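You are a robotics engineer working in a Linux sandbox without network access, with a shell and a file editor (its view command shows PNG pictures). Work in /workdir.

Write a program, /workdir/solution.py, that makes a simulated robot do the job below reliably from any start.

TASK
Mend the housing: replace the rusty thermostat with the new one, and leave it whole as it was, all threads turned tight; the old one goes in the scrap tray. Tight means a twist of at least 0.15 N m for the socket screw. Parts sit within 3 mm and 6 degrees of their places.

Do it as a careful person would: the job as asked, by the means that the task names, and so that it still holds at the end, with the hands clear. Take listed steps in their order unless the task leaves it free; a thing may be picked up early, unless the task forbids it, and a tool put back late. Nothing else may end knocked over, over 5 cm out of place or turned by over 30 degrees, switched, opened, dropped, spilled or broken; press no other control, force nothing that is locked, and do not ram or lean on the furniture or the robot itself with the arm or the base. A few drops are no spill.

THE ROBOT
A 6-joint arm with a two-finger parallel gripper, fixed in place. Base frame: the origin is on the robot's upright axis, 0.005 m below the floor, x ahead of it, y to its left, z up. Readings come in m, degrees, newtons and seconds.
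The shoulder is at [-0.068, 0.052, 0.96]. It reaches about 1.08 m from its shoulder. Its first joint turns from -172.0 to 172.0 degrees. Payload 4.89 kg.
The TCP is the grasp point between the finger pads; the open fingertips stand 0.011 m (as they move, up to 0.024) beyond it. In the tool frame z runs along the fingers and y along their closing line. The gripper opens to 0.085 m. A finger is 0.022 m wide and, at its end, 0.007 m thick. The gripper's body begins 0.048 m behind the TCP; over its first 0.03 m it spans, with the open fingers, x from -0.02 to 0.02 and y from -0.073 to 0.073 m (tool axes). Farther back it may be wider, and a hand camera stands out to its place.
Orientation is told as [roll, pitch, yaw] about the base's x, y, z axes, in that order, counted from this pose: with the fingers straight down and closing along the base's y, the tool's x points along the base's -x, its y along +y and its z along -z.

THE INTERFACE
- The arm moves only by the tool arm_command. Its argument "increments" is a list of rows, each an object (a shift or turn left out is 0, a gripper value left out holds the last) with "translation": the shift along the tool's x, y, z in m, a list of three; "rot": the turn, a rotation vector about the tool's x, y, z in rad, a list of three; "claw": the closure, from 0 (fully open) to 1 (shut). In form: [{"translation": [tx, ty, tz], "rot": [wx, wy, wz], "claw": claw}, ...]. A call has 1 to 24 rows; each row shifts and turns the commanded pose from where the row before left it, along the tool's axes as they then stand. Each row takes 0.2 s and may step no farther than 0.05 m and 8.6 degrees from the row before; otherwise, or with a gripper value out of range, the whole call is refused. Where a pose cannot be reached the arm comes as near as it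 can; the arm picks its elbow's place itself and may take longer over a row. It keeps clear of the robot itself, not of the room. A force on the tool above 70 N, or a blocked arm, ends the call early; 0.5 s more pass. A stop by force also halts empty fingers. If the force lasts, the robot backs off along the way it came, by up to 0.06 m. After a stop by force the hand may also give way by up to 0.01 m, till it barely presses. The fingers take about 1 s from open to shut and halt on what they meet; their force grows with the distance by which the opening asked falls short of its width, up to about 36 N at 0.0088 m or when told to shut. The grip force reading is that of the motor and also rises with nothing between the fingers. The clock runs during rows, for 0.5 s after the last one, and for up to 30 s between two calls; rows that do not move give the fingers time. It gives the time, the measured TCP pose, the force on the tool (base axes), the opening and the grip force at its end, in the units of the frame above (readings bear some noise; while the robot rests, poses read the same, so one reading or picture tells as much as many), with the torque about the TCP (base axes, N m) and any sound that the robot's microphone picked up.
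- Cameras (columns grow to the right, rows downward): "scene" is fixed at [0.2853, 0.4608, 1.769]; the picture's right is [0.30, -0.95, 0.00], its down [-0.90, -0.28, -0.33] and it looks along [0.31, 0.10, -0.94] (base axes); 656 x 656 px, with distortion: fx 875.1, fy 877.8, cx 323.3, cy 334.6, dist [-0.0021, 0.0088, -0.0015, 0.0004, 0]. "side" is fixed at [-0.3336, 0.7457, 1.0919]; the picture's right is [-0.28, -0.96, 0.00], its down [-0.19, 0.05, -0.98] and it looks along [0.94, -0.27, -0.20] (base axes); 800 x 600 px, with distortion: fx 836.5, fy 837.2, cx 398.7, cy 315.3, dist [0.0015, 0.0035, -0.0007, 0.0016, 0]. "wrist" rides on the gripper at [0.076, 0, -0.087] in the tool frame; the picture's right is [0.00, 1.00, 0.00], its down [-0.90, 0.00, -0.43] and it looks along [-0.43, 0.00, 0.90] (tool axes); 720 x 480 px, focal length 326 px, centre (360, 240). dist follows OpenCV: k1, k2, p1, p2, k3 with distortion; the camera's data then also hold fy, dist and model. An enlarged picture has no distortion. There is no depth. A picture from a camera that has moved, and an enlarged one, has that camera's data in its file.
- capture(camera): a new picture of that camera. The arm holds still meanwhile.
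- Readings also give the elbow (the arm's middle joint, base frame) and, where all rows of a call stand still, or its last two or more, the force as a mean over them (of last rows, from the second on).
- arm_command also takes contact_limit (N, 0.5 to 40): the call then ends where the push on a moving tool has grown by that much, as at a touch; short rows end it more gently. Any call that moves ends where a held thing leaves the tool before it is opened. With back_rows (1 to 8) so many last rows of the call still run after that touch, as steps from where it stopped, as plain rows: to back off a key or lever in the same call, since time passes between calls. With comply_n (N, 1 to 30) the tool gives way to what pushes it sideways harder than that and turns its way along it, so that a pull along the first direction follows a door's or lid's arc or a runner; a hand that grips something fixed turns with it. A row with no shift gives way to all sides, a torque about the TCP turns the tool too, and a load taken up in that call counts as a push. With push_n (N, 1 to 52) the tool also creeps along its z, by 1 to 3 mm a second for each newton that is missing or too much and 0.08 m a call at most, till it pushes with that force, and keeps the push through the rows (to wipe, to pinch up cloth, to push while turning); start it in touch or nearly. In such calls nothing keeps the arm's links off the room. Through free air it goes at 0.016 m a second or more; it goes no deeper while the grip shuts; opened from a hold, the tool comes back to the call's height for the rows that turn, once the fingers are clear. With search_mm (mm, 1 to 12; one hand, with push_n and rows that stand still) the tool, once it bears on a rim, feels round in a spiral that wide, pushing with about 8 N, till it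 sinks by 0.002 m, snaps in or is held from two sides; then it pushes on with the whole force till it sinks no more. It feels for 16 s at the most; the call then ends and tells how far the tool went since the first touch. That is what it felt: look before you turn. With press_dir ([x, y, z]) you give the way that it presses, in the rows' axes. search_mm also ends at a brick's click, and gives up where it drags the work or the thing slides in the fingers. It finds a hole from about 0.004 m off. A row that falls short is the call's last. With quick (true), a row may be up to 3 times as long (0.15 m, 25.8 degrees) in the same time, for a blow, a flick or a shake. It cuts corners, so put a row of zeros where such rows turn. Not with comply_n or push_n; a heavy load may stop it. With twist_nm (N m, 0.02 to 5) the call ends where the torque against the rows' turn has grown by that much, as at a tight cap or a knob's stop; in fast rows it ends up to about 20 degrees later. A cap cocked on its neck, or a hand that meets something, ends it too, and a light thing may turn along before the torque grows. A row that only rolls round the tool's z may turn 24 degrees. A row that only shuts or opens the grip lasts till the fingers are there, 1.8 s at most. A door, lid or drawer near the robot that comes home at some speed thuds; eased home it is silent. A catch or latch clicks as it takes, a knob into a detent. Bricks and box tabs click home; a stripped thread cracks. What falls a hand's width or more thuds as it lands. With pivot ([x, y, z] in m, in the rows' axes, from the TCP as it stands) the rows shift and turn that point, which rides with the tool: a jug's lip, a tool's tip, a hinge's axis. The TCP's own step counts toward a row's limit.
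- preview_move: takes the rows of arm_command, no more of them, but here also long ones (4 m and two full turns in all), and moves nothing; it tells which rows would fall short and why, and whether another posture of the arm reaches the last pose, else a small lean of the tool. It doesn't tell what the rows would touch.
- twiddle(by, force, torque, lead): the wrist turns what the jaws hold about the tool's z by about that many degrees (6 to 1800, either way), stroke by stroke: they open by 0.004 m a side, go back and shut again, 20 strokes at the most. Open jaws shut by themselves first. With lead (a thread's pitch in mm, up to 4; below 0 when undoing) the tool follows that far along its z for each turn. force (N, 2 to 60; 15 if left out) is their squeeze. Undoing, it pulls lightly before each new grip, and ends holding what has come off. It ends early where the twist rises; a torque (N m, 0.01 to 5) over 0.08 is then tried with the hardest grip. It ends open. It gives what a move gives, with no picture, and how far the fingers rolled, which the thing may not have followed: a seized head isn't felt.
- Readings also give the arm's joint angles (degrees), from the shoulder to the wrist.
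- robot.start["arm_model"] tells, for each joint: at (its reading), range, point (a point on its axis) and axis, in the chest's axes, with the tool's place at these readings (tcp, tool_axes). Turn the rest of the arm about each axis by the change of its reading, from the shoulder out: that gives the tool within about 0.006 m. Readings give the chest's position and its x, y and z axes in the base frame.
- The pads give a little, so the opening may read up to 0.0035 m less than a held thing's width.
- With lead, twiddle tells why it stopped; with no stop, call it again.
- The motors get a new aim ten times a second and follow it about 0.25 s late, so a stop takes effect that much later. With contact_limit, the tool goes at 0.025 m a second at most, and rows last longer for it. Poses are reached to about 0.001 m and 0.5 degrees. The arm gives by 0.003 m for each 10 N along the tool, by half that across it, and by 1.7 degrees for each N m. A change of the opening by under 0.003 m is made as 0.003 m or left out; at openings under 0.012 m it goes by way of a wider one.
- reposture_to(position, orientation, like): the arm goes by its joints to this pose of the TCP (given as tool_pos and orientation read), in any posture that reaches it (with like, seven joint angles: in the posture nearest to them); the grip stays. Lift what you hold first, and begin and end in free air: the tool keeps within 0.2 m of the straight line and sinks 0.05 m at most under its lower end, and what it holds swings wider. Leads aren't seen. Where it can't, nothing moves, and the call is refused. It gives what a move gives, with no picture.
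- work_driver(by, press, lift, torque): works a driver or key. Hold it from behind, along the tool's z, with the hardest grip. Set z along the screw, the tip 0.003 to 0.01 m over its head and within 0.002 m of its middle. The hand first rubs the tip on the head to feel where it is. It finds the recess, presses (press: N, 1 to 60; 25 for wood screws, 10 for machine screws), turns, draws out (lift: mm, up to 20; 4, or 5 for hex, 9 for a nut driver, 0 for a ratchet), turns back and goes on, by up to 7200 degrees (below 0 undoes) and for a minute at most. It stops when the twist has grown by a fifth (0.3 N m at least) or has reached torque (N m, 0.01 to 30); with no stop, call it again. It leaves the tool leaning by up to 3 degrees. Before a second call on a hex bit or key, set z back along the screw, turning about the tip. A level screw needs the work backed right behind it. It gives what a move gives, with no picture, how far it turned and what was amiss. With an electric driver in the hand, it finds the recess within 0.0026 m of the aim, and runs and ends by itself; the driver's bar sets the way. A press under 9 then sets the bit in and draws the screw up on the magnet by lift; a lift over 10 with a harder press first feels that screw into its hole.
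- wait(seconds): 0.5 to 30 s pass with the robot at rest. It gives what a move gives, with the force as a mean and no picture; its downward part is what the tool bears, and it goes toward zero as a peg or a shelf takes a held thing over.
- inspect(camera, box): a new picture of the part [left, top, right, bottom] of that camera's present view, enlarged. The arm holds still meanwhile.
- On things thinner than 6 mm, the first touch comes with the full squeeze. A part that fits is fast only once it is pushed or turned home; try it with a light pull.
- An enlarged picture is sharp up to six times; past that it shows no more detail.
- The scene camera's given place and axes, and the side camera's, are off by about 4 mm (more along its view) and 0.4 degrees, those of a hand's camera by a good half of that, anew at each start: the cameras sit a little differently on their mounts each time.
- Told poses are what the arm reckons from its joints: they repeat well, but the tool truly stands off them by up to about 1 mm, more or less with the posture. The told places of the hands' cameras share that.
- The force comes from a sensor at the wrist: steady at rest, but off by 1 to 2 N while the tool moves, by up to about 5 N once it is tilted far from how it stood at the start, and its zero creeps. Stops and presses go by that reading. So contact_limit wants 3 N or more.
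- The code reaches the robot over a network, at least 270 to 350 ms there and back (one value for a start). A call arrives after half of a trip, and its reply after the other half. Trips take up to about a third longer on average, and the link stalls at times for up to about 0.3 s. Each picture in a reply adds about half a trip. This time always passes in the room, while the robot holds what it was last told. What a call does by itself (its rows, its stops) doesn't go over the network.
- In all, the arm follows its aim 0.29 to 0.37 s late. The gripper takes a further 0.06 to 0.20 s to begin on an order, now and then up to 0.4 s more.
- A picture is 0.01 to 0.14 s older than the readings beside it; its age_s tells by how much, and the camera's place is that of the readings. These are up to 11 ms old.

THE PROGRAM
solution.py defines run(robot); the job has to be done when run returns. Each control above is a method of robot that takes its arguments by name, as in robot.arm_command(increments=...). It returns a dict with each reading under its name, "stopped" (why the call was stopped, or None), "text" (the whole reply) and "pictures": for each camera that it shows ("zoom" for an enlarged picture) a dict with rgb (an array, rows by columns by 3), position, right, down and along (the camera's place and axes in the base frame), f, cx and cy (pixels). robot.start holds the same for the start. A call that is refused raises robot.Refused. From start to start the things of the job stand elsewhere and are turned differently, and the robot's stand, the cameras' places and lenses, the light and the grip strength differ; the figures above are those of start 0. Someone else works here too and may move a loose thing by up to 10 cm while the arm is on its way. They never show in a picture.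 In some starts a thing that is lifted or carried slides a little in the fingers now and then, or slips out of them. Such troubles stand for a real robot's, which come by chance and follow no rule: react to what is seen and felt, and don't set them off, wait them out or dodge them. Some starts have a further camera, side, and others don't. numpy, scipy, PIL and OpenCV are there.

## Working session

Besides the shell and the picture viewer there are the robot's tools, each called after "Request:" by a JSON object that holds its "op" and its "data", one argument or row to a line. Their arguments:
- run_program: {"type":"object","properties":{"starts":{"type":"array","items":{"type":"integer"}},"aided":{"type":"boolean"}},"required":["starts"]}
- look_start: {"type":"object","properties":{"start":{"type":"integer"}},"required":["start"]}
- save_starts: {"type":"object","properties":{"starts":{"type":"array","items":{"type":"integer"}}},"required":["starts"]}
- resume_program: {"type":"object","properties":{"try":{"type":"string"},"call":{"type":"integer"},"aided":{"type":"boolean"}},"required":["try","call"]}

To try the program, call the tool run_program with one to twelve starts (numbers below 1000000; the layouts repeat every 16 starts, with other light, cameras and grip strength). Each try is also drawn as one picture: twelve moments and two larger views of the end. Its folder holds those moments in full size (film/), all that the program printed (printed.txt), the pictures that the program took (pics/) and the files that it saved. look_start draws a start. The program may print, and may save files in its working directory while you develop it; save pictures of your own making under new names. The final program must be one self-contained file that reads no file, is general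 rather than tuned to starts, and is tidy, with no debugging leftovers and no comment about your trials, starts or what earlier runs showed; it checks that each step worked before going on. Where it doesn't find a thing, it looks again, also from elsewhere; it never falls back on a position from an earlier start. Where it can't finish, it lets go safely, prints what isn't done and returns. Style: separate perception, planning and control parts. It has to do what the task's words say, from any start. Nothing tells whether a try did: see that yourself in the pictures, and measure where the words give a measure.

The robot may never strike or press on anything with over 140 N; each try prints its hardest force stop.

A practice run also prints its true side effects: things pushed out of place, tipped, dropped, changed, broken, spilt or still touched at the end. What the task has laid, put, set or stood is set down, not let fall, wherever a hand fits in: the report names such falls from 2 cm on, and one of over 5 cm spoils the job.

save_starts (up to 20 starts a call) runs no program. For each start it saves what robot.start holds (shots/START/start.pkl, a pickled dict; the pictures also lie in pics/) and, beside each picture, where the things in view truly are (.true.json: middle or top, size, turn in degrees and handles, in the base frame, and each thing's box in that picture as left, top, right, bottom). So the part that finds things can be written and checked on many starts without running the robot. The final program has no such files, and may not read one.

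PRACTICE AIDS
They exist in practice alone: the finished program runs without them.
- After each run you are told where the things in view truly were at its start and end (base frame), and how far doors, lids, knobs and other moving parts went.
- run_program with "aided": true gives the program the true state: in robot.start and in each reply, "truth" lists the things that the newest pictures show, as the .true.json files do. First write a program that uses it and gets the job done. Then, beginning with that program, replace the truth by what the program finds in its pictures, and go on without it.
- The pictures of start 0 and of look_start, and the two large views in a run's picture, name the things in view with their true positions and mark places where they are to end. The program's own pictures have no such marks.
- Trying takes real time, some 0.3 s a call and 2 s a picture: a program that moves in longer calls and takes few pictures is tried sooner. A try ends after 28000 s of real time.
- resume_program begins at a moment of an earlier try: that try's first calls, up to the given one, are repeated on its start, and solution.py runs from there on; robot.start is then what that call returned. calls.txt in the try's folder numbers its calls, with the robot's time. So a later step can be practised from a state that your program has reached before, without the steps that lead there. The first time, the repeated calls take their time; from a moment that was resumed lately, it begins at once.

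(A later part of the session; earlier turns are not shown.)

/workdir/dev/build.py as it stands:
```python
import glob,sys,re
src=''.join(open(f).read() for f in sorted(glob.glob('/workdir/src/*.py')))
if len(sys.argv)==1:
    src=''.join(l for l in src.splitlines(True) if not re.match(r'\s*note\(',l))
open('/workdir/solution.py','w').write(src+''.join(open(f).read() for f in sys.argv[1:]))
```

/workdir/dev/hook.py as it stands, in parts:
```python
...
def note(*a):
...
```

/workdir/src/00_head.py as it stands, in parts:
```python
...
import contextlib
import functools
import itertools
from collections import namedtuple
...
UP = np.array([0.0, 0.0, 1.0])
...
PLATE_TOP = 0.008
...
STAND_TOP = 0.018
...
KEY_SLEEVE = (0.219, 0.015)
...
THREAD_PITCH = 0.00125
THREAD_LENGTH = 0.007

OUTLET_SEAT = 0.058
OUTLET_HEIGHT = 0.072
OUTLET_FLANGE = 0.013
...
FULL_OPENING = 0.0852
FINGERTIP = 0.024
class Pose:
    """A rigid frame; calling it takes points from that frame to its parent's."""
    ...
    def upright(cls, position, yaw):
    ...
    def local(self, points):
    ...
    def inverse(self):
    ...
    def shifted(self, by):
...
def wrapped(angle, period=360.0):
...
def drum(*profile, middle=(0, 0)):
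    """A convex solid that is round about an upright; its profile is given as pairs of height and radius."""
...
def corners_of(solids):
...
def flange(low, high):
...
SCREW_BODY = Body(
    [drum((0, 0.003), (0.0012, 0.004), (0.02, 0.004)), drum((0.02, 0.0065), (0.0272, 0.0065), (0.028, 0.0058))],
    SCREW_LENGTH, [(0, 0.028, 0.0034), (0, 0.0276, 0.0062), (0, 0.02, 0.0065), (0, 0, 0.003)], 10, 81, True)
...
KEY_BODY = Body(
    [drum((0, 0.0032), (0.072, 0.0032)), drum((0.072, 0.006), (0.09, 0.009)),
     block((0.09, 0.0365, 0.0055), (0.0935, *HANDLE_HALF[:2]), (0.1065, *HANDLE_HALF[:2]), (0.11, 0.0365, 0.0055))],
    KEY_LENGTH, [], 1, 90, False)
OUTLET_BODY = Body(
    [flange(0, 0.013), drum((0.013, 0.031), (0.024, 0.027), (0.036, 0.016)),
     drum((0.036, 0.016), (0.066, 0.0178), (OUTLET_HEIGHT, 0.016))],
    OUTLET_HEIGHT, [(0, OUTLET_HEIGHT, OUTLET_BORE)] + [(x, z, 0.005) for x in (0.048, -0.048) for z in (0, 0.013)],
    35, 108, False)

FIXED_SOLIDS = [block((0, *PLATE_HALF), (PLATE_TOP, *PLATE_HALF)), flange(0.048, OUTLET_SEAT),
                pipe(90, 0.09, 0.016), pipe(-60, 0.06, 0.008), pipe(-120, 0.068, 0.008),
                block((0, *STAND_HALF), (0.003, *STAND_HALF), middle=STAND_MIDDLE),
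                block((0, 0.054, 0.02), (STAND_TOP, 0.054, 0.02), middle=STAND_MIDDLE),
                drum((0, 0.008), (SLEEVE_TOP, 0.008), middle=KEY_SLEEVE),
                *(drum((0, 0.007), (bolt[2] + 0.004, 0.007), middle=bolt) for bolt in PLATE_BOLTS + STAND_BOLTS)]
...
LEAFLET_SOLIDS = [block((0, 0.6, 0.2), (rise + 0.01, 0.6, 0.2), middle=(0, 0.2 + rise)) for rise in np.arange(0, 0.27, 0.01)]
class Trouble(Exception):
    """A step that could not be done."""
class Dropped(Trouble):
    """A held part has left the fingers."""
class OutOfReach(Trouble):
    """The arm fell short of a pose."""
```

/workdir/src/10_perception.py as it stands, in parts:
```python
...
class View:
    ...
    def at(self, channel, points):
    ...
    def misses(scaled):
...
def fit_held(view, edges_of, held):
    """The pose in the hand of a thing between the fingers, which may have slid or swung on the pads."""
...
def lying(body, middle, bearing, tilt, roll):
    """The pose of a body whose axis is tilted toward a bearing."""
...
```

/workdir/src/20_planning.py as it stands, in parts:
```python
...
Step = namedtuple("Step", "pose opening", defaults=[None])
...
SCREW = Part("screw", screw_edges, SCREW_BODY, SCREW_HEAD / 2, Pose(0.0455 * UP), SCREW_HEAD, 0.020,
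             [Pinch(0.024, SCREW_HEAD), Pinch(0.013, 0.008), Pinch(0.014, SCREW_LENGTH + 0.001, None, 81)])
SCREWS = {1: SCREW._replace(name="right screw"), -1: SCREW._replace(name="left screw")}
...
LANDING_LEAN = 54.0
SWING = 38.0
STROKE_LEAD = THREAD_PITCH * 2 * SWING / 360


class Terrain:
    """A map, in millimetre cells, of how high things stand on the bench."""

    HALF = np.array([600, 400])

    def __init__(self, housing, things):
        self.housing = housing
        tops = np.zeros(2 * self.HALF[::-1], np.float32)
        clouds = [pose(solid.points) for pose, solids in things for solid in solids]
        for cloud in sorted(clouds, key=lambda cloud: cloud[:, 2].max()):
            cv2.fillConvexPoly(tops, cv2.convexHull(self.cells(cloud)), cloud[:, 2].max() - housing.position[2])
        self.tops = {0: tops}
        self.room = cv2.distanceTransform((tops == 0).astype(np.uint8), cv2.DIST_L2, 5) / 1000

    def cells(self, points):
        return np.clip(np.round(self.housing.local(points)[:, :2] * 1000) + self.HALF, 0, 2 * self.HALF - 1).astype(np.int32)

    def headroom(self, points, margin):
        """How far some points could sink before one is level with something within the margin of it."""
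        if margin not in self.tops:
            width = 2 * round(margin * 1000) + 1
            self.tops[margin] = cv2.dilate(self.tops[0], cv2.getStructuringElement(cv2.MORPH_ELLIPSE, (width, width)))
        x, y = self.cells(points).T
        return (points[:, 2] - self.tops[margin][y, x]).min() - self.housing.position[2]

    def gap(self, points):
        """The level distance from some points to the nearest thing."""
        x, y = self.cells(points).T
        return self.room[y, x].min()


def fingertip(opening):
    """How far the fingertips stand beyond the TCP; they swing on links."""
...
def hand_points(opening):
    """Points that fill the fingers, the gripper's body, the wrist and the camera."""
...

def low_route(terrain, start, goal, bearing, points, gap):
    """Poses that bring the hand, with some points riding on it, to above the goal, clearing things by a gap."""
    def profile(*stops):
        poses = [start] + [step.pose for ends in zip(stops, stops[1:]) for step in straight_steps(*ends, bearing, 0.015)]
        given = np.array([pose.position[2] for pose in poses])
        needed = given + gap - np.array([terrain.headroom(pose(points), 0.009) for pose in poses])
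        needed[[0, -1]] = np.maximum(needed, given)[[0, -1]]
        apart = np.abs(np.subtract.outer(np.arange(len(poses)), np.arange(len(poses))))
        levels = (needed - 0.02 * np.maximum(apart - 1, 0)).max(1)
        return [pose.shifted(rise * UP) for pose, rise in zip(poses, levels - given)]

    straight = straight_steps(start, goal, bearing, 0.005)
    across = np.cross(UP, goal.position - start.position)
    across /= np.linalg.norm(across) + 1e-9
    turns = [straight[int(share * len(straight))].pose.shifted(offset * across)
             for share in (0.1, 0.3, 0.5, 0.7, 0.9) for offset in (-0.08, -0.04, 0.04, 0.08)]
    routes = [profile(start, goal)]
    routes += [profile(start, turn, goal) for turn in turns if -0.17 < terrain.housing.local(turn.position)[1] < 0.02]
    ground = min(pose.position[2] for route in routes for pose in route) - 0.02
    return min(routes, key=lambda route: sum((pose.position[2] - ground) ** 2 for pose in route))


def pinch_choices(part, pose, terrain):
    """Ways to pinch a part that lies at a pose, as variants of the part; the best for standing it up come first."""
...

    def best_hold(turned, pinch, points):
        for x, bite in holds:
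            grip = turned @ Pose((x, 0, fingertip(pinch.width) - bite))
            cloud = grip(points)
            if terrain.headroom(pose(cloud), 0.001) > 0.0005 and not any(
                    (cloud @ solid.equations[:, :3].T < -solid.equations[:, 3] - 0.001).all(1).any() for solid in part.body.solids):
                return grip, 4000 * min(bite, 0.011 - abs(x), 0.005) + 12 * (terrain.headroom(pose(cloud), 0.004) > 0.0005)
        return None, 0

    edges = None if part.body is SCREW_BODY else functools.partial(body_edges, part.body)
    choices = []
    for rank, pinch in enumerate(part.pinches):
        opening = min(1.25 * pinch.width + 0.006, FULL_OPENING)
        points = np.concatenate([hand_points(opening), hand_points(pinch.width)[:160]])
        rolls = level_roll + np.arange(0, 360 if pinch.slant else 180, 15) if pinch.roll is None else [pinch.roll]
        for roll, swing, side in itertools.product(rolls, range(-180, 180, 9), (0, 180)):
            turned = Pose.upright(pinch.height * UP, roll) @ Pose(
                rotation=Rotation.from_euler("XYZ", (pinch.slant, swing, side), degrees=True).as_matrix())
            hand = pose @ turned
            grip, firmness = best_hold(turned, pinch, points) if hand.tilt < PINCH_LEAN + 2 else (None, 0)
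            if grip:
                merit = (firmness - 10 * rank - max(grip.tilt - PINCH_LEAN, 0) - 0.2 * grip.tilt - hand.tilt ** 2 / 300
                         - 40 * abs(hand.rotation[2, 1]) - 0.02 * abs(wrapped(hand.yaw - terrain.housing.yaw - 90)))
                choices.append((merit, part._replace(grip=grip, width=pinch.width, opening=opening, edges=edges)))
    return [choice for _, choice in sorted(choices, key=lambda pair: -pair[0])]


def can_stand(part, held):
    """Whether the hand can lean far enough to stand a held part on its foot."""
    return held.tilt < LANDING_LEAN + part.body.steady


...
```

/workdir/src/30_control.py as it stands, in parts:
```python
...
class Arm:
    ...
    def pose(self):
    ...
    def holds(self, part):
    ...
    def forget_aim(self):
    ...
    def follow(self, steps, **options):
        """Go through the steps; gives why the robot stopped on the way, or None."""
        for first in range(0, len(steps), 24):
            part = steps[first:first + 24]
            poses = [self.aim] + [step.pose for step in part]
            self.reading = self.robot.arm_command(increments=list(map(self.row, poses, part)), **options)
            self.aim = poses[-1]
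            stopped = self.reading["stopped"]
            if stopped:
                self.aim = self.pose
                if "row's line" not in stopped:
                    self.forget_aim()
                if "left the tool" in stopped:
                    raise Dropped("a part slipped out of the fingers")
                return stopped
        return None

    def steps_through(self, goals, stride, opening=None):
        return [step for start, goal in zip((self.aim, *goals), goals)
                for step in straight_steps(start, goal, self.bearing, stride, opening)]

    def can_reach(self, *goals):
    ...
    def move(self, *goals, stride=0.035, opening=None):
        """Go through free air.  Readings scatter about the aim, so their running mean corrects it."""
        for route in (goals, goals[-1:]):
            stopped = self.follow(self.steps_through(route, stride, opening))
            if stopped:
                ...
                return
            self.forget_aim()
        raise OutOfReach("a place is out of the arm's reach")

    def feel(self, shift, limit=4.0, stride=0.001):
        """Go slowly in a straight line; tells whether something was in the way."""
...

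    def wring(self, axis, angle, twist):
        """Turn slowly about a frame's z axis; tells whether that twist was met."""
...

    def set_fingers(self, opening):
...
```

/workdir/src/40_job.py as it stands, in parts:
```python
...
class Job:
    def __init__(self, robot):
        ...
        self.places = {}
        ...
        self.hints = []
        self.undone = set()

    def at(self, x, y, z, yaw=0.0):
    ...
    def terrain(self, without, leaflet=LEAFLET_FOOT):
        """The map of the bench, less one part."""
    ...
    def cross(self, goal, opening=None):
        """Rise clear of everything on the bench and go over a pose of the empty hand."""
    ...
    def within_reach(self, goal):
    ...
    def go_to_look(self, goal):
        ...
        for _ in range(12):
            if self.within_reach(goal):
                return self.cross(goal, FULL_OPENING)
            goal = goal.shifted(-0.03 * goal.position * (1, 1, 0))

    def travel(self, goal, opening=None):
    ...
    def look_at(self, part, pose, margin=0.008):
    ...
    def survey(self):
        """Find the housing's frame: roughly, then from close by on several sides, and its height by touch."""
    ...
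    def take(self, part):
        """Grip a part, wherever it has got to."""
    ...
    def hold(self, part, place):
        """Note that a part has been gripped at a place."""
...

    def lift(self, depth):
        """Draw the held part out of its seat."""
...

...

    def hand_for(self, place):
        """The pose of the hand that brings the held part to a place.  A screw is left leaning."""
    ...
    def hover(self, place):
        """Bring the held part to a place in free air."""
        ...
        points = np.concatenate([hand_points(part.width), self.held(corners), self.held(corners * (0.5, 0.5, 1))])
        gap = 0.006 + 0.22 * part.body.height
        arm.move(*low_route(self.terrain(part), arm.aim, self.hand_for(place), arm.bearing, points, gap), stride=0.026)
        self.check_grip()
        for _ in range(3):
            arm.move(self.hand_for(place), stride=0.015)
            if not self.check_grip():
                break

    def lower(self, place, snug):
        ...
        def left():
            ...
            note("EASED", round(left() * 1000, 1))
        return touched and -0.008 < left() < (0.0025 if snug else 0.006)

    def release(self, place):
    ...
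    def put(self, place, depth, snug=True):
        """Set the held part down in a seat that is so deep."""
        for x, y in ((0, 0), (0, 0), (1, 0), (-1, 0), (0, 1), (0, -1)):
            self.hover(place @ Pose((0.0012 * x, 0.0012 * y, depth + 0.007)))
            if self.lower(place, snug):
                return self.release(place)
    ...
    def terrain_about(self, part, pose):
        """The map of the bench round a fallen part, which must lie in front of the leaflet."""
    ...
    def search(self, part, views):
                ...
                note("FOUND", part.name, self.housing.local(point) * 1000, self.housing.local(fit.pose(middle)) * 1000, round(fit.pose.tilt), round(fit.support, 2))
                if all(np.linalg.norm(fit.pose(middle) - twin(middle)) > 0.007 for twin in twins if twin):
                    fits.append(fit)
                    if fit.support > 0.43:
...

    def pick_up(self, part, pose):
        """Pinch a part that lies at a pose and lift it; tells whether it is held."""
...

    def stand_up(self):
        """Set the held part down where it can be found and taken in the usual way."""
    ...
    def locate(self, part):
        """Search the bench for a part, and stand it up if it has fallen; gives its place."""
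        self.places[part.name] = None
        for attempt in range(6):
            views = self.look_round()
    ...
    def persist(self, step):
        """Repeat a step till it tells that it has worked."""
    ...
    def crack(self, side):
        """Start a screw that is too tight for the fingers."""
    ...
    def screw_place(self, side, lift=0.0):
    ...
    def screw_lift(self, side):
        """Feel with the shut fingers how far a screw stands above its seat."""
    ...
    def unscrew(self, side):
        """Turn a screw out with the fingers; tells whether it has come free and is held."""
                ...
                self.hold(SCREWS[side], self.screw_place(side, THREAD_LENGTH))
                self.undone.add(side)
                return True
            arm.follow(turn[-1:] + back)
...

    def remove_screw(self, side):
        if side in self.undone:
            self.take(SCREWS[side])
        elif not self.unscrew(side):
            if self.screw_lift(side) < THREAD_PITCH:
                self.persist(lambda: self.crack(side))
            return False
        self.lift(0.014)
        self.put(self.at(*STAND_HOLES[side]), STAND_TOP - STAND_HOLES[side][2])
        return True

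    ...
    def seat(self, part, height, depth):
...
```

```bash
cd /workdir && cat > dev/ed.py <<'EOF'
def sub(p,a,b,n=1):
    s=open(p).read(); assert s.count(a)==n,(p,a,s.count(a)); open(p,'w').write(s.replace(a,b))
def between(p,a,b,new):
    s=open(p).read(); i=s.index(a); j=s.index(b,i) if b else len(s); open(p,'w').write(s[:i]+new+s[j:])
J='src/40_job.py'; P='src/20_planning.py'; C='src/30_control.py'; V='src/10_perception.py'; H='src/00_head.py'
EOF
python3 - <<'EOF'
exec(open('dev/ed.py').read())
sub(C,'''                return stopped
        return None
''','''                return stopped
            if "out of reach" in self.reading["text"]:
                self.forget_aim()
                raise OutOfReach("a place is out of the arm's reach")
        return None
''')
sub(C,'''        raise OutOfReach("a place is out of the arm's reach")

    def feel''','''        raise Trouble("the hand did not get to where it was sent")

    def feel''')
sub(C,'''    def wring(''','''    def is_fenced_in(self):
        """Whether the held part meets a wall close by on both sides."""
        middle, touches = self.aim.shifted(0.003 * UP), []
        for way in (1, -1):
            self.follow([Step(middle)])
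            touches.append(self.feel(0.008 * way * middle.rotation[:, 1]))
        self.follow([Step(middle), Step(middle.shifted(-0.001 * UP))])
        return all(touches)

    def wring(''')
sub(J,'''            if self.within_reach(goal):
                return self.cross(goal, FULL_OPENING)
''','''            with contextlib.suppress(OutOfReach):
                if self.within_reach(goal):
                    return self.cross(goal, FULL_OPENING)
''')
sub(P,'''def low_route(terrain, start, goal, bearing, points, gap):
    """Poses that bring the hand, with some points riding on it, to above the goal, clearing things by a gap."""''',
'''def low_routes(terrain, start, goal, bearing, points, gap):
    """Ways for the hand, with some points riding on it, to above the goal that clear things by a gap; the lowest first."""''')
sub(P,'return min(routes, key=','return sorted(routes, key=')
sub(J,'''        gap = 0.006 + 0.22 * part.body.height
        arm.move(*low_route(self.terrain(part), arm.aim, self.hand_for(place), arm.bearing, points, gap), stride=0.026)
''','''        routes = low_routes(self.terrain(part), arm.aim, self.hand_for(place), arm.bearing, points,
                            gap=min(0.006 + 0.22 * part.body.height, 0.022))
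        route = next((route for route in routes if arm.can_reach(*route)), None)
        if route is None:
            raise OutOfReach(f"the {part.name} cannot be brought to its place")
        arm.move(*route, stride=0.026)
''')
between(J,'    def lift(self, depth):','    def hand_for(','''    def lift(self, depth, way=UP):
        """Draw the held part out of its seat."""
        goal = self.arm.aim.position + depth * way
        for _ in range(3):
            if not self.arm.feel(goal - self.arm.aim.position, limit=10, stride=0.003):
                return
        raise Trouble(f"the {self.carried.name} is stuck")

    def check_grip(self):
        """See how the held part sits in the fingers; gives how far its foot has slid."""
        part, first = self.carried, self.held
        if not self.arm.holds(part):
            raise Trouble(f"the {part.name} is no longer held as it was")
        for _ in range(5 if part.edges else 0):
            before = self.held
            fit = fit_held(self.look_at(part, self.arm.pose @ before, 0.012), part.edges, before)
            note("HELD", part.name, (part.grip @ fit.pose).position * 1000, (part.grip @ fit.pose).turn, round(fit.support, 2))
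            if fit.support > 0.4:
                self.held = fit.pose
            if np.linalg.norm(self.held.position - before.position) < 0.004 and (before.inverse() @ self.held).tilt < 4:
                break
        return np.linalg.norm(self.held.position - first.position)

''')
sub(J,'            if not self.check_grip():\n','            if self.check_grip() < 0.0008:\n')
sub(P,'''    edges = None if part.body is SCREW_BODY else functools.partial(body_edges, part.body)
''','')
sub(P,'edges=edges)))','edges=None)))')
sub(H,'import functools\n','')
sub(J,'''        return touched and -0.008 < left() < (0.0025 if snug else 0.006)
''','''        if snug and not self.carried.edges:
            return touched and left() < 0.012 and arm.is_fenced_in()
        return touched and -0.008 < left() < (0.0025 if snug else 0.012)
''')
sub(J,'''        for x, y in ((0, 0), (0, 0), (1, 0), (-1, 0), (0, 1), (0, -1)):
            self.hover(place @ Pose((0.0012 * x, 0.0012 * y, depth + 0.007)))
''','''        doubt = 0.0012 if self.carried.edges else 0.004
        for x, y in ((0, 0), (0, 0), (1, 0), (-1, 0), (0, 1), (0, -1)):
            self.hover(place.shifted(self.housing.rotation @ (doubt * x, doubt * y, depth + 0.007)))
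''')
between(J,'    def remove_screw(self, side):','        self.lift(0.014)','''    def remove_screw(self, side):
        screw = SCREWS[side]
        place = self.places[screw.name] = self.places[screw.name] or self.locate(screw)
        if np.linalg.norm(self.screw_place(side, THREAD_LENGTH / 2).local(place.position)) > THREAD_LENGTH:
            self.take(screw)
        elif not self.unscrew(side):
            if self.screw_lift(side) < THREAD_PITCH:
                self.persist(lambda: self.crack(side))
            return False
''')
sub(J,'                self.undone.add(side)\n','')
sub(J,'        self.undone = set()\n','        self.misses = []\n')
sub(J,'''                if all(np.linalg.norm(fit.pose(middle) - twin(middle)) > 0.007 for twin in twins if twin):
''','''                sunk = self.housing.local(fit.pose(corners_of(part.body.solids)))[:, 2].min() < -0.005
                if not sunk and all(np.linalg.norm(fit.pose(middle) - twin(middle)) > 0.007 for twin in twins if twin):
''')
between(J,'    def pick_up(self, part, pose):','    def stand_up(self):','''    def is_untried(self, hand):
        changes = [miss.inverse() @ hand for miss in self.misses]
        return all(np.linalg.norm(change.position) > 0.01 or change.tilt + abs(wrapped(change.yaw, 180)) > 15 for change in changes)

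    def pick_up(self, part, pose):
        """Pinch a part that lies at a pose and lift it; tells whether it is held."""
        arm = self.arm
        choices = pinch_choices(part, pose, self.terrain_about(part, pose))
        choices.sort(key=lambda choice: not self.is_untried(pose @ choice.grip))
        choice = next((choice for choice in choices if self.within_reach(pose @ choice.grip @ STAND_OFF)), None)
        if choice is None:
            raise OutOfReach(f"the {part.name} lies where the hand cannot get at it")
        hand = pose @ choice.grip
        back = hand.rotation[:, 2]
        note("PINCH", choice.width, choice.grip.position * 1000, round(choice.grip.tilt), "hand", round(hand.tilt), round(hand.yaw - self.housing.yaw), len(choices), [c is choice for c in choices].index(True))
        self.travel(hand @ STAND_OFF, choice.opening)
        if not arm.feel(hand.position + 0.008 * back - arm.aim.position, stride=0.003):
            arm.feel(-0.009 * back)
        arm.follow([Step(arm.aim.shifted(0.001 * back))])
        arm.set_fingers(0)
        if not arm.holds(choice):
            self.misses.append(hand)
            arm.set_fingers(choice.opening)
            arm.move(hand @ STAND_OFF, stride=0.008)
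            return False
        self.hold(choice, pose)
        self.lift(STAND_OFF.position[2], back)
        return True

''')
sub(P,'SWING = 38.0\n','STAND_OFF = Pose(0.045 * UP)\nSWING = 38.0\n')
between(P,'class Terrain:','    def gap(self','''class Terrain:
    """A map, in millimetre cells, of how high things stand on the bench; its second layer leaves out overhangs."""

    HALF = np.array([600, 400])

    def __init__(self, housing, things):
        self.housing = housing
        layers = np.zeros((2, *2 * self.HALF[::-1]), np.float32)
        clouds = [pose(solid.points) for pose, solids in things for solid in solids]
        for cloud in sorted(clouds, key=lambda cloud: cloud[:, 2].max()):
            heights = housing.local(cloud)[:, 2]
            for layer in layers if heights.min() < EAVES else layers[:1]:
                cv2.fillConvexPoly(layer, cv2.convexHull(self.cells(cloud)), heights.max())
        self.tops = {0: np.dstack(layers)}
        self.room = cv2.distanceTransform((layers[0] == 0).astype(np.uint8), cv2.DIST_L2, 5) / 1000

    def cells(self, points):
        return np.clip(np.round(self.housing.local(points)[:, :2] * 1000) + self.HALF, 0, 2 * self.HALF - 1).astype(np.int32)

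    def headroom(self, points, margin, from_aside=False):
        """How far some points could sink before one is level with something within the margin of it."""
        if margin not in self.tops:
            width = 2 * round(margin * 1000) + 1
            self.tops[margin] = cv2.dilate(self.tops[0], cv2.getStructuringElement(cv2.MORPH_ELLIPSE, (width, width)))
        x, y = self.cells(points).T
        heights = points[:, 2] - self.housing.position[2]
        return (heights - self.tops[margin][y, x, 1 * (from_aside & (heights < EAVES - margin))]).min()

''')
sub(H,'OUTLET_SEAT = 0.058\n','EAVES = 0.047\nOUTLET_SEAT = 0.058\n')
sub(H,'''flange(0.048, OUTLET_SEAT),
''','''drum((0, 0.033), (0.048, 0.033)), flange(0.048, OUTLET_SEAT),
''')
between(P,'    def best_hold(','    choices = []','''    def room(cloud, grip, margin):
        away = pose(cloud + grip.rotation @ STAND_OFF.position)
        return terrain.headroom(pose(cloud), margin, from_aside=True) > 0.0005 and terrain.headroom(away, margin + 0.002) > 0

    def best_hold(turned, pinch, points):
        for x, bite in holds:
            grip = turned @ Pose((x, 0, fingertip(pinch.width) - bite))
            cloud = grip(points)
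            if room(cloud, grip, 0.001) and not any(
                    (cloud @ solid.equations[:, :3].T < -solid.equations[:, 3] - 0.001).all(1).any() for solid in part.body.solids):
                return grip, 4000 * min(bite, 0.011 - abs(x), 0.005) + 12 * room(cloud, grip, 0.004)
        return None, 0

''')
EOF
cat > dev/t_feas.py <<'EOF'
import os; os.environ['OMP_NUM_THREADS']=os.environ['OPENBLAS_NUM_THREADS']='1'
exec(open('/workdir/dev/lib.py').read())
from multiprocessing import Pool
H=Pose()
things=[(H,FIXED_SOLIDS),(Pose((0,0,OUTLET_SEAT)),OUTLET_BODY.solids),(Pose.upright((*KEY_SLEEVE,STAND_TOP),90),KEY_BODY.solids),(Pose((0,.1,0)),LEAFLET_SOLIDS)]
T=Terrain(H,things)
def one(a):
    x,y,b=a; p=lying(SCREW_BODY,(x,y,0),b,81,0); c=p(corners_of(SCREW_BODY.solids))
    lv=PLATE_TOP if abs(x)<.085 and abs(y)<.065 else 0
    p=p.shifted((lv-c[:,2].min())*UP)
    if T.headroom(p(corners_of(SCREW_BODY.solids)),0,True)<-0.001: return -1
    return len(pinch_choices(SCREW,p,T))
xs=np.arange(0.01,0.131,0.012); ys=np.arange(0.03,-0.08,-0.015)
A=[(x,y,b) for y in ys for x in xs for b in (20,110,200,290)]
t=time.time()
with Pool(2) as P: R=np.array(P.map(one,A,1)).reshape(len(ys),len(xs),4)
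print(time.time()-t); print('     ',np.round(xs*1000))
for y,r in zip(ys,R): print(f'{y*1000:4.0f}',' '.join(''.join('.' if n<0 else 'X' if n==0 else 'o' for n in c) for c in r))
EOF
python3 dev/t_feas.py
```

```text
167.06968927383423
      [ 10.  22.  34.  46.  58.  70.  82.  94. 106. 118. 130.]
  30 .... .... .X.X ooXo ooXo oooo oooo ...X oooo .o.o ....
  15 .... .... .... oX.X oooo oooo oooo ...X oooo .o.o ....
   0 .... .... .... .X.X ooXo oooo oooo ...X oooo .o.o ....
 -15 .... .... .... XXXo ooXo oooo oooo ...X oooo .o.o ....
 -30 .... .... .... XXXX XoXo oooo oooo ...X oooo .o.o ...o
 -45 .... .... .... .X.o X.X. .... .o.. ...X oooo oooo oooo
 -60 .X.o ..o. o.o. o.Xo .o.o .... o... ...o oooo oooo oooo
 -75 ..X. ..X. ..X. ..X. ..X. ..o. o.o. o.oo oooo oooo oooo
```

```bash
cd /workdir && python3 - <<'EOF'
exec(open('dev/ed.py').read())
between(P,'    def room(cloud, grip, margin):','    choices = []','''    def best_hold(turned, pinch, points):
        for x, bite in holds:
            grip = turned @ Pose((x, 0, fingertip(pinch.width) - bite))
            if terrain.admits(pose @ grip, points, 0.001) and not any(
                    (grip(points) @ solid.equations[:, :3].T < -solid.equations[:, 3] - 0.001).all(1).any() for solid in part.body.solids):
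                return grip, 4000 * min(bite, 0.011 - abs(x), 0.005) + 12 * terrain.admits(pose @ grip, points, 0.004)
        return None, 0

''')
sub(P,'''    def gap(self''','''    def admits(self, hand, points, margin):
        """Whether a hand can come down to its stand-off and go on to a pose along its fingers."""
        return (self.headroom(hand(points), margin, from_aside=True) > 0.0005
                and self.headroom((hand @ STAND_OFF)(points), margin + 0.002) > 0)

    def gap(self''')
sub(P,'''def can_stand(''','''def nudges(part, pose, terrain):
    """Ways to push a part into the open with the shut fingers, the best first: the hand's first pose and its shift."""
    corners, points = pose(corners_of(part.body.solids)), hand_points(0)
    low, high = corners[:, 2].min(), corners[:, 2].max()
    choices = []
    for bearing, push in itertools.product(range(0, 360, 30), (0.024, 0.012)):
        course = Pose.upright(pose(part.pinches[0].height * UP) * (1, 1, 0), terrain.housing.yaw + bearing)
        way = course.rotation[:, 0]
        if not all(-0.003 < terrain.headroom(corners + share * push * way, 0, from_aside=True) < 0.019 for share in (0.3, 0.6, 1)):
            continue
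        openness = sum(terrain.headroom(corners + push * way, margin) > -0.003 for margin in (0.001, 0.004, 0.009, 0.015))
        for yaw, lean in itertools.product(range(0, 360, 45), (0, 22, 44)):
            for share, aside in itertools.product((0.25, 0.5, 0.75), (0, 0.006, -0.006)):
                level = low + share * (high - low)
                hand = Pose.upright((0, aside, 0), yaw) @ Pose.nudge(turn=(0, lean, 0)) @ Pose(FINGERTIP * UP)
                hand = hand.shifted((level - hand(points)[:, 2].min()) * UP)
                front = hand(points)[hand(points)[:, 2] < high + 0.004, 0].max()
                start = course @ hand.shifted((course.local(corners[corners[:, 2] > level])[:, 0].min() - front - 0.004, 0, 0))
                shift = (push + 0.004) * way
                if all(terrain.admits(start.shifted(part_way * shift), points, 0.001) for part_way in (0, 0.5, 1)):
                    choices.append((openness + 40 * push - lean / 44 - share, start, shift))
                    break
    return [choice[1:] for choice in sorted(choices, key=lambda choice: -choice[0])]


def can_stand(''')
between(J,'    def pick_up(self, part, pose):','    def stand_up(self):','''    def reach_in(self, hand, opening):
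        """Feel along the fingers toward a pose of the hand, and end just clear of whatever they meet."""
        arm, back = self.arm, hand.rotation[:, 2]
        self.travel(hand @ STAND_OFF, opening)
        if not arm.feel(hand.position + 0.008 * back - arm.aim.position, stride=0.003):
            arm.feel(-0.009 * back)
        arm.follow([Step(arm.aim.shifted(0.001 * back))])

    def nudge(self, part, pose):
        """Push a part that cannot be pinched where it lies a little way into the open."""
        for hand, shift in nudges(part, pose, self.terrain_about(part, pose)):
            if self.is_untried(hand) and self.within_reach(hand @ STAND_OFF):
                note("NUDGE", shift @ self.housing.rotation * 1000, round(hand.tilt), round(hand.yaw - self.housing.yaw))
                self.misses.append(hand)
                self.reach_in(hand, 0)
                self.arm.feel(shift, limit=6)
                return self.arm.move(self.arm.aim @ STAND_OFF, stride=0.008)
        raise OutOfReach(f"the {part.name} lies where the hand cannot get at it")

    def pick_up(self, part, pose):
        """Pinch a part that lies at a pose and lift it; tells whether it is held."""
        arm = self.arm
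        choices = pinch_choices(part, pose, self.terrain_about(part, pose))
        for choice in choices:
            hand = pose @ choice.grip
            if self.is_untried(hand) and self.within_reach(hand @ STAND_OFF):
                note("PINCH", choice.width, choice.grip.position * 1000, round(choice.grip.tilt), "hand", round(hand.tilt), round(hand.yaw - self.housing.yaw), len(choices), [c is choice for c in choices].index(True))
                self.reach_in(hand, choice.opening)
                arm.set_fingers(0)
                if arm.holds(choice):
                    self.hold(choice, pose)
                    self.lift(STAND_OFF.position[2], hand.rotation[:, 2])
                    return True
                self.misses.append(hand)
                arm.set_fingers(choice.opening)
                arm.move(hand @ STAND_OFF, stride=0.008)
                return False
        self.nudge(part, pose)
        return False

''')
sub(J,'        for attempt in range(6):','        for attempt in range(8):')
s=open('dev/t_feas.py').read().replace("return len(pinch_choices(SCREW,p,T))","return 2 if pinch_choices(SCREW,p,T) else 1 if nudges(SCREW,p,T) else 0").replace("else 'o'","else 'n' if n==1 else 'o'").replace("np.arange(0.01,0.131,0.012)","[0.034,0.046,0.058,0.094]")
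open('dev/t_feas.py','w').write(s)
EOF
python3 dev/t_feas.py; cat dev/x_drops.py | head -40
```

```text
50.39867806434631
      [0. 0. 0. ... 0. 0. 0.]
  30 .n.n oono oono ...n
  15 .... on.n oooo ...n
   0 .... .n.n oono ...n
 -15 .... nnXo oono ...n
 -30 .... nnXn nono ...n
 -45 .... .n.o n.n. ...n
 -60 o.o. o.no .o.o ...o
 -75 ..n. ..n. ..n. o.oo
def _snap(job):
    for x, y, z in ((0.15, -0.04, 0.23), (-0.15, -0.04, 0.23), (0, -0.08, 0.26)):
        try: job.cross(job.at(x, y, z, 90), FULL_OPENING)
        except OutOfReach: pass
        job.arm.look()
def _before(job): _snap(job)
def _after(job): _snap(job)
def _close(job, part, c):
    for yaw in (20, 90, 160):
        try: job.cross(Pose.upright(c, job.housing.yaw + yaw) @ Pose((0.01, 0, 0)), FULL_OPENING)
        except OutOfReach: pass
        r = max(part.radius, part.height / 2) + 0.02
        job.arm.look(np.array([c + r * w for w in (*np.eye(3), *-np.eye(3))]))
def _drop(job, part, goal, rng):
    arm = job.arm
    h = max(TRAVEL_HEIGHT, CARRY_HEIGHT + part.grip.position[2])
    arm.move(job.raised(arm.aim, h), stride=0.02)
    goal = job.raised(goal @ part.grip, h)
    steps = arm.steps_through([*detours(job.housing, arm.aim, goal), goal], 0.012)
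    k = rng.integers(0, len(steps))
    steps = (steps + steps[-1:] * 3)[:k + 3]
    steps[k] = Step(steps[k].pose, 0.07)
    try: arm.follow(steps)
    except Dropped: pass
    job.carried = None
    arm.set_fingers(FULL_OPENING)
    at = job.housing.local(steps[k].pose.position)
    _after(job)
    name = {'outlet': 'water outlet', 'left screw': 'socket screw', 'right screw': 'socket screw'}.get(part.name, part.name)
    ts = [t for t in arm.robot.capture(camera='wrist')['truth'] if t['name'] == name and all(np.linalg.norm(np.subtract(t['centre'], u)) > 0.004 for u in job.known)]
    if not ts: print(part.name[:3], 'lost', end='; '); return
    t = ts[0]; job.known.append(t['centre'])
    note('FELL', part.name, at[:2] * 1000, job.housing.local(t['centre']) * 1000, t['tilt'])
    if job.housing.local(t['centre'])[1] < 0.09: _close(job, part, np.array(t['centre']))
def _exp(job):
    job.survey()
    rng = np.random.default_rng(int(abs(job.housing.position[0]) * 1e7))
    job.known = [job.at(-0.048, 0, 0.065).position.tolist()]
    job.turn_key()
    def guard(f):
```

```bash
cd /workdir && cat > dev/x_screws.py <<'EOF'
def _exp(job):
    arm = job.arm
    job.survey(); job.persist(job.turn_key); job.persist(lambda: job.remove_screw(1))
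    rng = np.random.default_rng(int(abs(job.housing.position[0]) * 1e7))
    part = SCREWS[1]
    for i in range(4):
        note('=====', 20 + i, 'trial')
        state = {'go': True}
        def step():
            if state['go']:
                state['go'] = False
                job.take(part); job.lift(0.018)
                T = job.terrain(part)
                while True:
                    x, y = rng.uniform(0.05, 0.13) * rng.choice([1, 1, -1]), rng.uniform(-0.075, 0.04)
                    if T.headroom(job.housing([(x, y, 0.009)]), 0.009) > 0: break
                job.hover(job.at(x, y, 0.09, rng.uniform(0, 180)))
                pts = np.concatenate([hand_points(0.03), job.held(corners_of(part.body.solids))])
                goal = arm.aim @ Pose((0, 0, -0.03)) @ Pose.nudge(turn=(0, rng.choice([-22, 22]), 0)) @ Pose((0, 0, 0.03))
                arm.move(goal); arm.move(goal.shifted((0.008 - T.headroom(goal(pts), 0.004)) * UP), stride=0.01)
                arm.set_fingers(0.028); arm.move(arm.aim.shifted(0.04 * UP))
                note('FUMBLE', np.array([x, y]) * 1000)
                raise Dropped('fumbled')
            return job.remove_screw(1)
        job.persist(step)
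        print('ok', end=' ')
Job.plan = lambda self: [('exp', lambda: _exp(self))]
EOF
cat > dev/x_limit.py <<'EOF'
_search0 = Job.search
_lost = [0]
def _search(self, part, views):
    try: return _search0(self, part, views)
    except Trouble:
        _lost[0] += 1
        if _lost[0] > 1: raise RuntimeError('lost twice')
        raise
Job.search = _search
EOF
python3 dev/build.py dev/hook.py dev/x_screws.py dev/x_limit.py; python3 -c "import solution"
```

```text
(no output)
```

Request:
{"op": "run_program", "data": {
  "starts": [17,18,21,23,26,29],
  "aided": true
}}

```text
start 17: the program ran to its end; ended at 1397 s after 805 calls; force stops 1, the hardest at 70 N; side effects: none; picture: runs/025_start17/film.png
truly, at the start (base frame, m): new thermostat middle [0.528, 0.585, 0.765], turned 42.0 degrees; water outlet middle [0.669, 0.618, 0.83], turned -52.0 degrees; socket screw middle [0.639, 0.656, 0.801], turned -52.0 degrees; socket screw middle [0.698, 0.58, 0.801], turned -52.0 degrees; scrap top [0.479, 0.72, 0.74], turned -69.0 degrees
truly, at the end (base frame, m): new thermostat middle [0.528, 0.585, 0.765], turned 42.0 degrees; water outlet middle [0.669, 0.618, 0.83], turned -52.0 degrees; socket screw middle [0.639, 0.656, 0.801], turned -52.0 degrees; socket screw middle [0.79, 0.488, 0.754], turned -142.0 degrees; scrap top [0.479, 0.72, 0.74], turned -69.0 degrees; hex key middle [0.815, 0.455, 0.809], turned 38.0 degrees; leaflet middle [0.813, 0.837, 0.869], turned -65.0 degrees; scrap tray middle [0.479, 0.72, 0.754], turned -69.0 degrees
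ok ok ok ok Done.

start 18: the program ran to its end; ended at 1944 s after 1171 calls; force stops 0; side effects: none; picture: runs/025_start18/film.png
truly, at the start (base frame, m): new thermostat middle [0.395, 0.596, 0.774], turned 148.0 degrees; water outlet middle [0.476, 0.677, 0.84], turned -40.0 degrees; socket screw middle [0.439, 0.708, 0.811], turned -40.0 degrees; socket screw middle [0.513, 0.646, 0.811], turned -40.0 degrees; scrap top [0.287, 0.831, 0.75], turned -26.0 degrees; hex key middle [0.654, 0.548, 0.819], turned -40.0 degrees
truly, at the end (base frame, m): new thermostat middle [0.395, 0.596, 0.774], turned 148.0 degrees; water outlet middle [0.476, 0.677, 0.84], turned -40.0 degrees; socket screw middle [0.439, 0.708, 0.811], turned -40.0 degrees; socket screw middle [0.622, 0.575, 0.764], turned -9.0 degrees; scrap top [0.287, 0.831, 0.75], turned -26.0 degrees; hex key middle [0.654, 0.546, 0.819], turned 50.0 degrees; leaflet middle [0.622, 0.901, 0.878], turned -50.0 degrees; scrap tray middle [0.287, 0.831, 0.763], turned -26.0 degrees
ok ok ok ok Done.

start 21: the program ran to its end; ended at 1801 s after 1491 calls; force stops 0; side effects: none; picture: runs/025_start21/film.png
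truly, at the start (base frame, m): new thermostat middle [0.553, 0.583, 0.775], turned -50.0 degrees; water outlet middle [0.62, 0.647, 0.841], turned -47.0 degrees; socket screw middle [0.587, 0.682, 0.812], turned -47.0 degrees; socket screw middle [0.652, 0.612, 0.812], turned -47.0 degrees; rusty thermostat middle [0.62, 0.647, 0.799], turned -47.0 degrees; scrap top [0.535, 0.791, 0.751], turned -38.0 degrees
truly, at the end (base frame, m): new thermostat middle [0.566, 0.525, 0.775], turned -46.0 degrees; water outlet middle [0.62, 0.647, 0.841], turned -47.0 degrees; socket screw middle [0.587, 0.682, 0.812], turned -47.0 degrees; socket screw middle [0.751, 0.527, 0.765], turned -137.0 degrees; rusty thermostat middle [0.62, 0.647, 0.799], turned -47.0 degrees; scrap top [0.535, 0.791, 0.751], turned -38.0 degrees; hex key middle [0.78, 0.495, 0.82], turned 43.0 degrees; leaflet middle [0.864, 0.797, 0.879], turned -60.0 degrees; scrap tray middle [0.535, 0.791, 0.764], turned -38.0 degrees
ok ok ok ok Done.

start 23: the program crashed; ended at 1720 s after 1027 calls; force stops 0; side effects: none; picture: runs/025_start23/film.png
truly, at the start (base frame, m): new thermostat middle [0.365, 0.74, 0.767], turned 125.0 degrees; water outlet middle [0.512, 0.673, 0.833], turned -49.0 degrees; socket screw middle [0.48, 0.71, 0.804], turned -49.0 degrees; socket screw middle [0.543, 0.637, 0.804], turned -49.0 degrees; rusty thermostat middle [0.512, 0.673, 0.791], turned -49.0 degrees; scrap top [0.414, 0.9, 0.743], turned -34.0 degrees
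truly, at the end (base frame, m): new thermostat middle [0.365, 0.74, 0.767], turned 125.0 degrees; water outlet middle [0.512, 0.673, 0.833], turned -49.0 degrees; socket screw middle [0.48, 0.71, 0.804], turned -49.0 degrees; socket screw middle [0.39, 0.729, 0.744], turned 104.0 degrees; rusty thermostat middle [0.512, 0.673, 0.791], turned -49.0 degrees; scrap top [0.414, 0.9, 0.743], turned -34.0 degrees; hex key middle [0.666, 0.518, 0.812], turned 41.0 degrees; leaflet middle [0.723, 0.74, 0.871], turned -38.0 degrees
ok ok ok Traceback (most recent call last):
  File "solution.py", line 1837, in _search
    try: return _search0(self, part, views)
                ~~~~~~~~^^^^^^^^^^^^^^^^^^^
  File "solution.py", line 1425, in search
    raise Trouble(f"the {part.name} was not found")
<run_path>.Trouble: the right screw was not found

During handling of the above exception, another exception occurred:

Traceback (most recent call last):
  File "solution.py", line 1806, in run
    _run(_Proxy(robot))
    ~~~~^^^^^^^^^^^^^^^
  File "solution.py", line 1722, in run
    step()
    ~~~~^^
  File "solution.py", line 1833, in <lambda>
    Job.plan = lambda self: [('exp', lambda: _exp(self))]
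                                             ~~~~^^^^^^
  File "solution.py", line 1831, in _exp
    job.persist(step)
    ~~~~~~~~~~~^^^^^^
  File "solution.py", line 1518, in persist
    if step():
       ~~~~^^
  File "solution.py", line 1830, in step
    return job.remove_screw(1)
           ~~~~~~~~~~~~~~~~^^^
  File "solution.py", line 1630, in remove_screw
    place = self.places[screw.name] = self.places[screw.name] or self.locate(screw)
                                                                 ~~~~~~~~~~~^^^^^^^
  File "solution.py", line 1492, in locate
    pose = self.raised(pose, 0) if pose else self.search(part, views)
                                             ~~~~~~~~~~~^^^^^^^^^^^^^
  File "solution.py", line 1840, in _search
    if _lost[0] > 1: raise RuntimeError('lost twice')
                     ^^^^^^^^^^^^^^^^^^^^^^^^^^^^^^^^
RuntimeError: lost twice

start 26: the program ran to its end; ended at 1495 s after 852 calls; force stops 0; side effects: none; picture: runs/025_start26/film.png
truly, at the start (base frame, m): new thermostat middle [0.521, 0.447, 0.773], turned 52.0 degrees; water outlet middle [0.474, 0.634, 0.839], turned -41.0 degrees; socket screw middle [0.438, 0.665, 0.81], turned -41.0 degrees; socket screw middle [0.51, 0.602, 0.81], turned -41.0 degrees; rusty thermostat middle [0.474, 0.634, 0.797], turned -41.0 degrees; scrap top [0.293, 0.691, 0.749], turned -12.0 degrees; hex key middle [0.649, 0.501, 0.818], turned -41.0 degrees
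truly, at the end (base frame, m): new thermostat middle [0.338, 0.523, 0.77], turned -152.0 degrees; water outlet middle [0.474, 0.634, 0.839], turned -41.0 degrees; socket screw middle [0.438, 0.665, 0.81], turned -41.0 degrees; socket screw middle [0.618, 0.528, 0.763], turned 83.0 degrees; rusty thermostat middle [0.474, 0.634, 0.797], turned -41.0 degrees; scrap top [0.293, 0.691, 0.749], turned -12.0 degrees; hex key middle [0.647, 0.502, 0.818], turned 52.0 degrees; leaflet middle [0.655, 0.786, 0.877], turned -32.0 degrees; scrap tray middle [0.293, 0.691, 0.762], turned -12.0 degrees
ok ok ok ok Done.

start 29: the program ran to its end; ended at 1028 s after 603 calls; force stops 0; side effects: none; picture: runs/025_start29/film.png
truly, at the start (base frame, m): new thermostat middle [0.4, 0.702, 0.776], turned 145.0 degrees; water outlet middle [0.443, 0.791, 0.842], turned -43.0 degrees; socket screw middle [0.408, 0.824, 0.813], turned -43.0 degrees; socket screw middle [0.478, 0.758, 0.813], turned -43.0 degrees; rusty thermostat middle [0.443, 0.791, 0.801], turned -43.0 degrees; scrap top [0.234, 0.889, 0.752], turned -73.0 degrees
truly, at the end (base frame, m): new thermostat middle [0.4, 0.702, 0.776], turned 145.0 degrees; water outlet middle [0.443, 0.791, 0.842], turned -43.0 degrees; socket screw middle [0.408, 0.824, 0.813], turned -43.0 degrees; socket screw middle [0.582, 0.681, 0.766], turned -132.0 degrees; rusty thermostat middle [0.443, 0.791, 0.801], turned -43.0 degrees; scrap top [0.234, 0.889, 0.752], turned -73.0 degrees; hex key middle [0.613, 0.652, 0.821], turned 47.0 degrees; leaflet middle [0.56, 1.077, 0.881], turned -27.0 degrees; scrap tray middle [0.234, 0.889, 0.765], turned -73.0 degrees
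ok ok ok ok Done.
```

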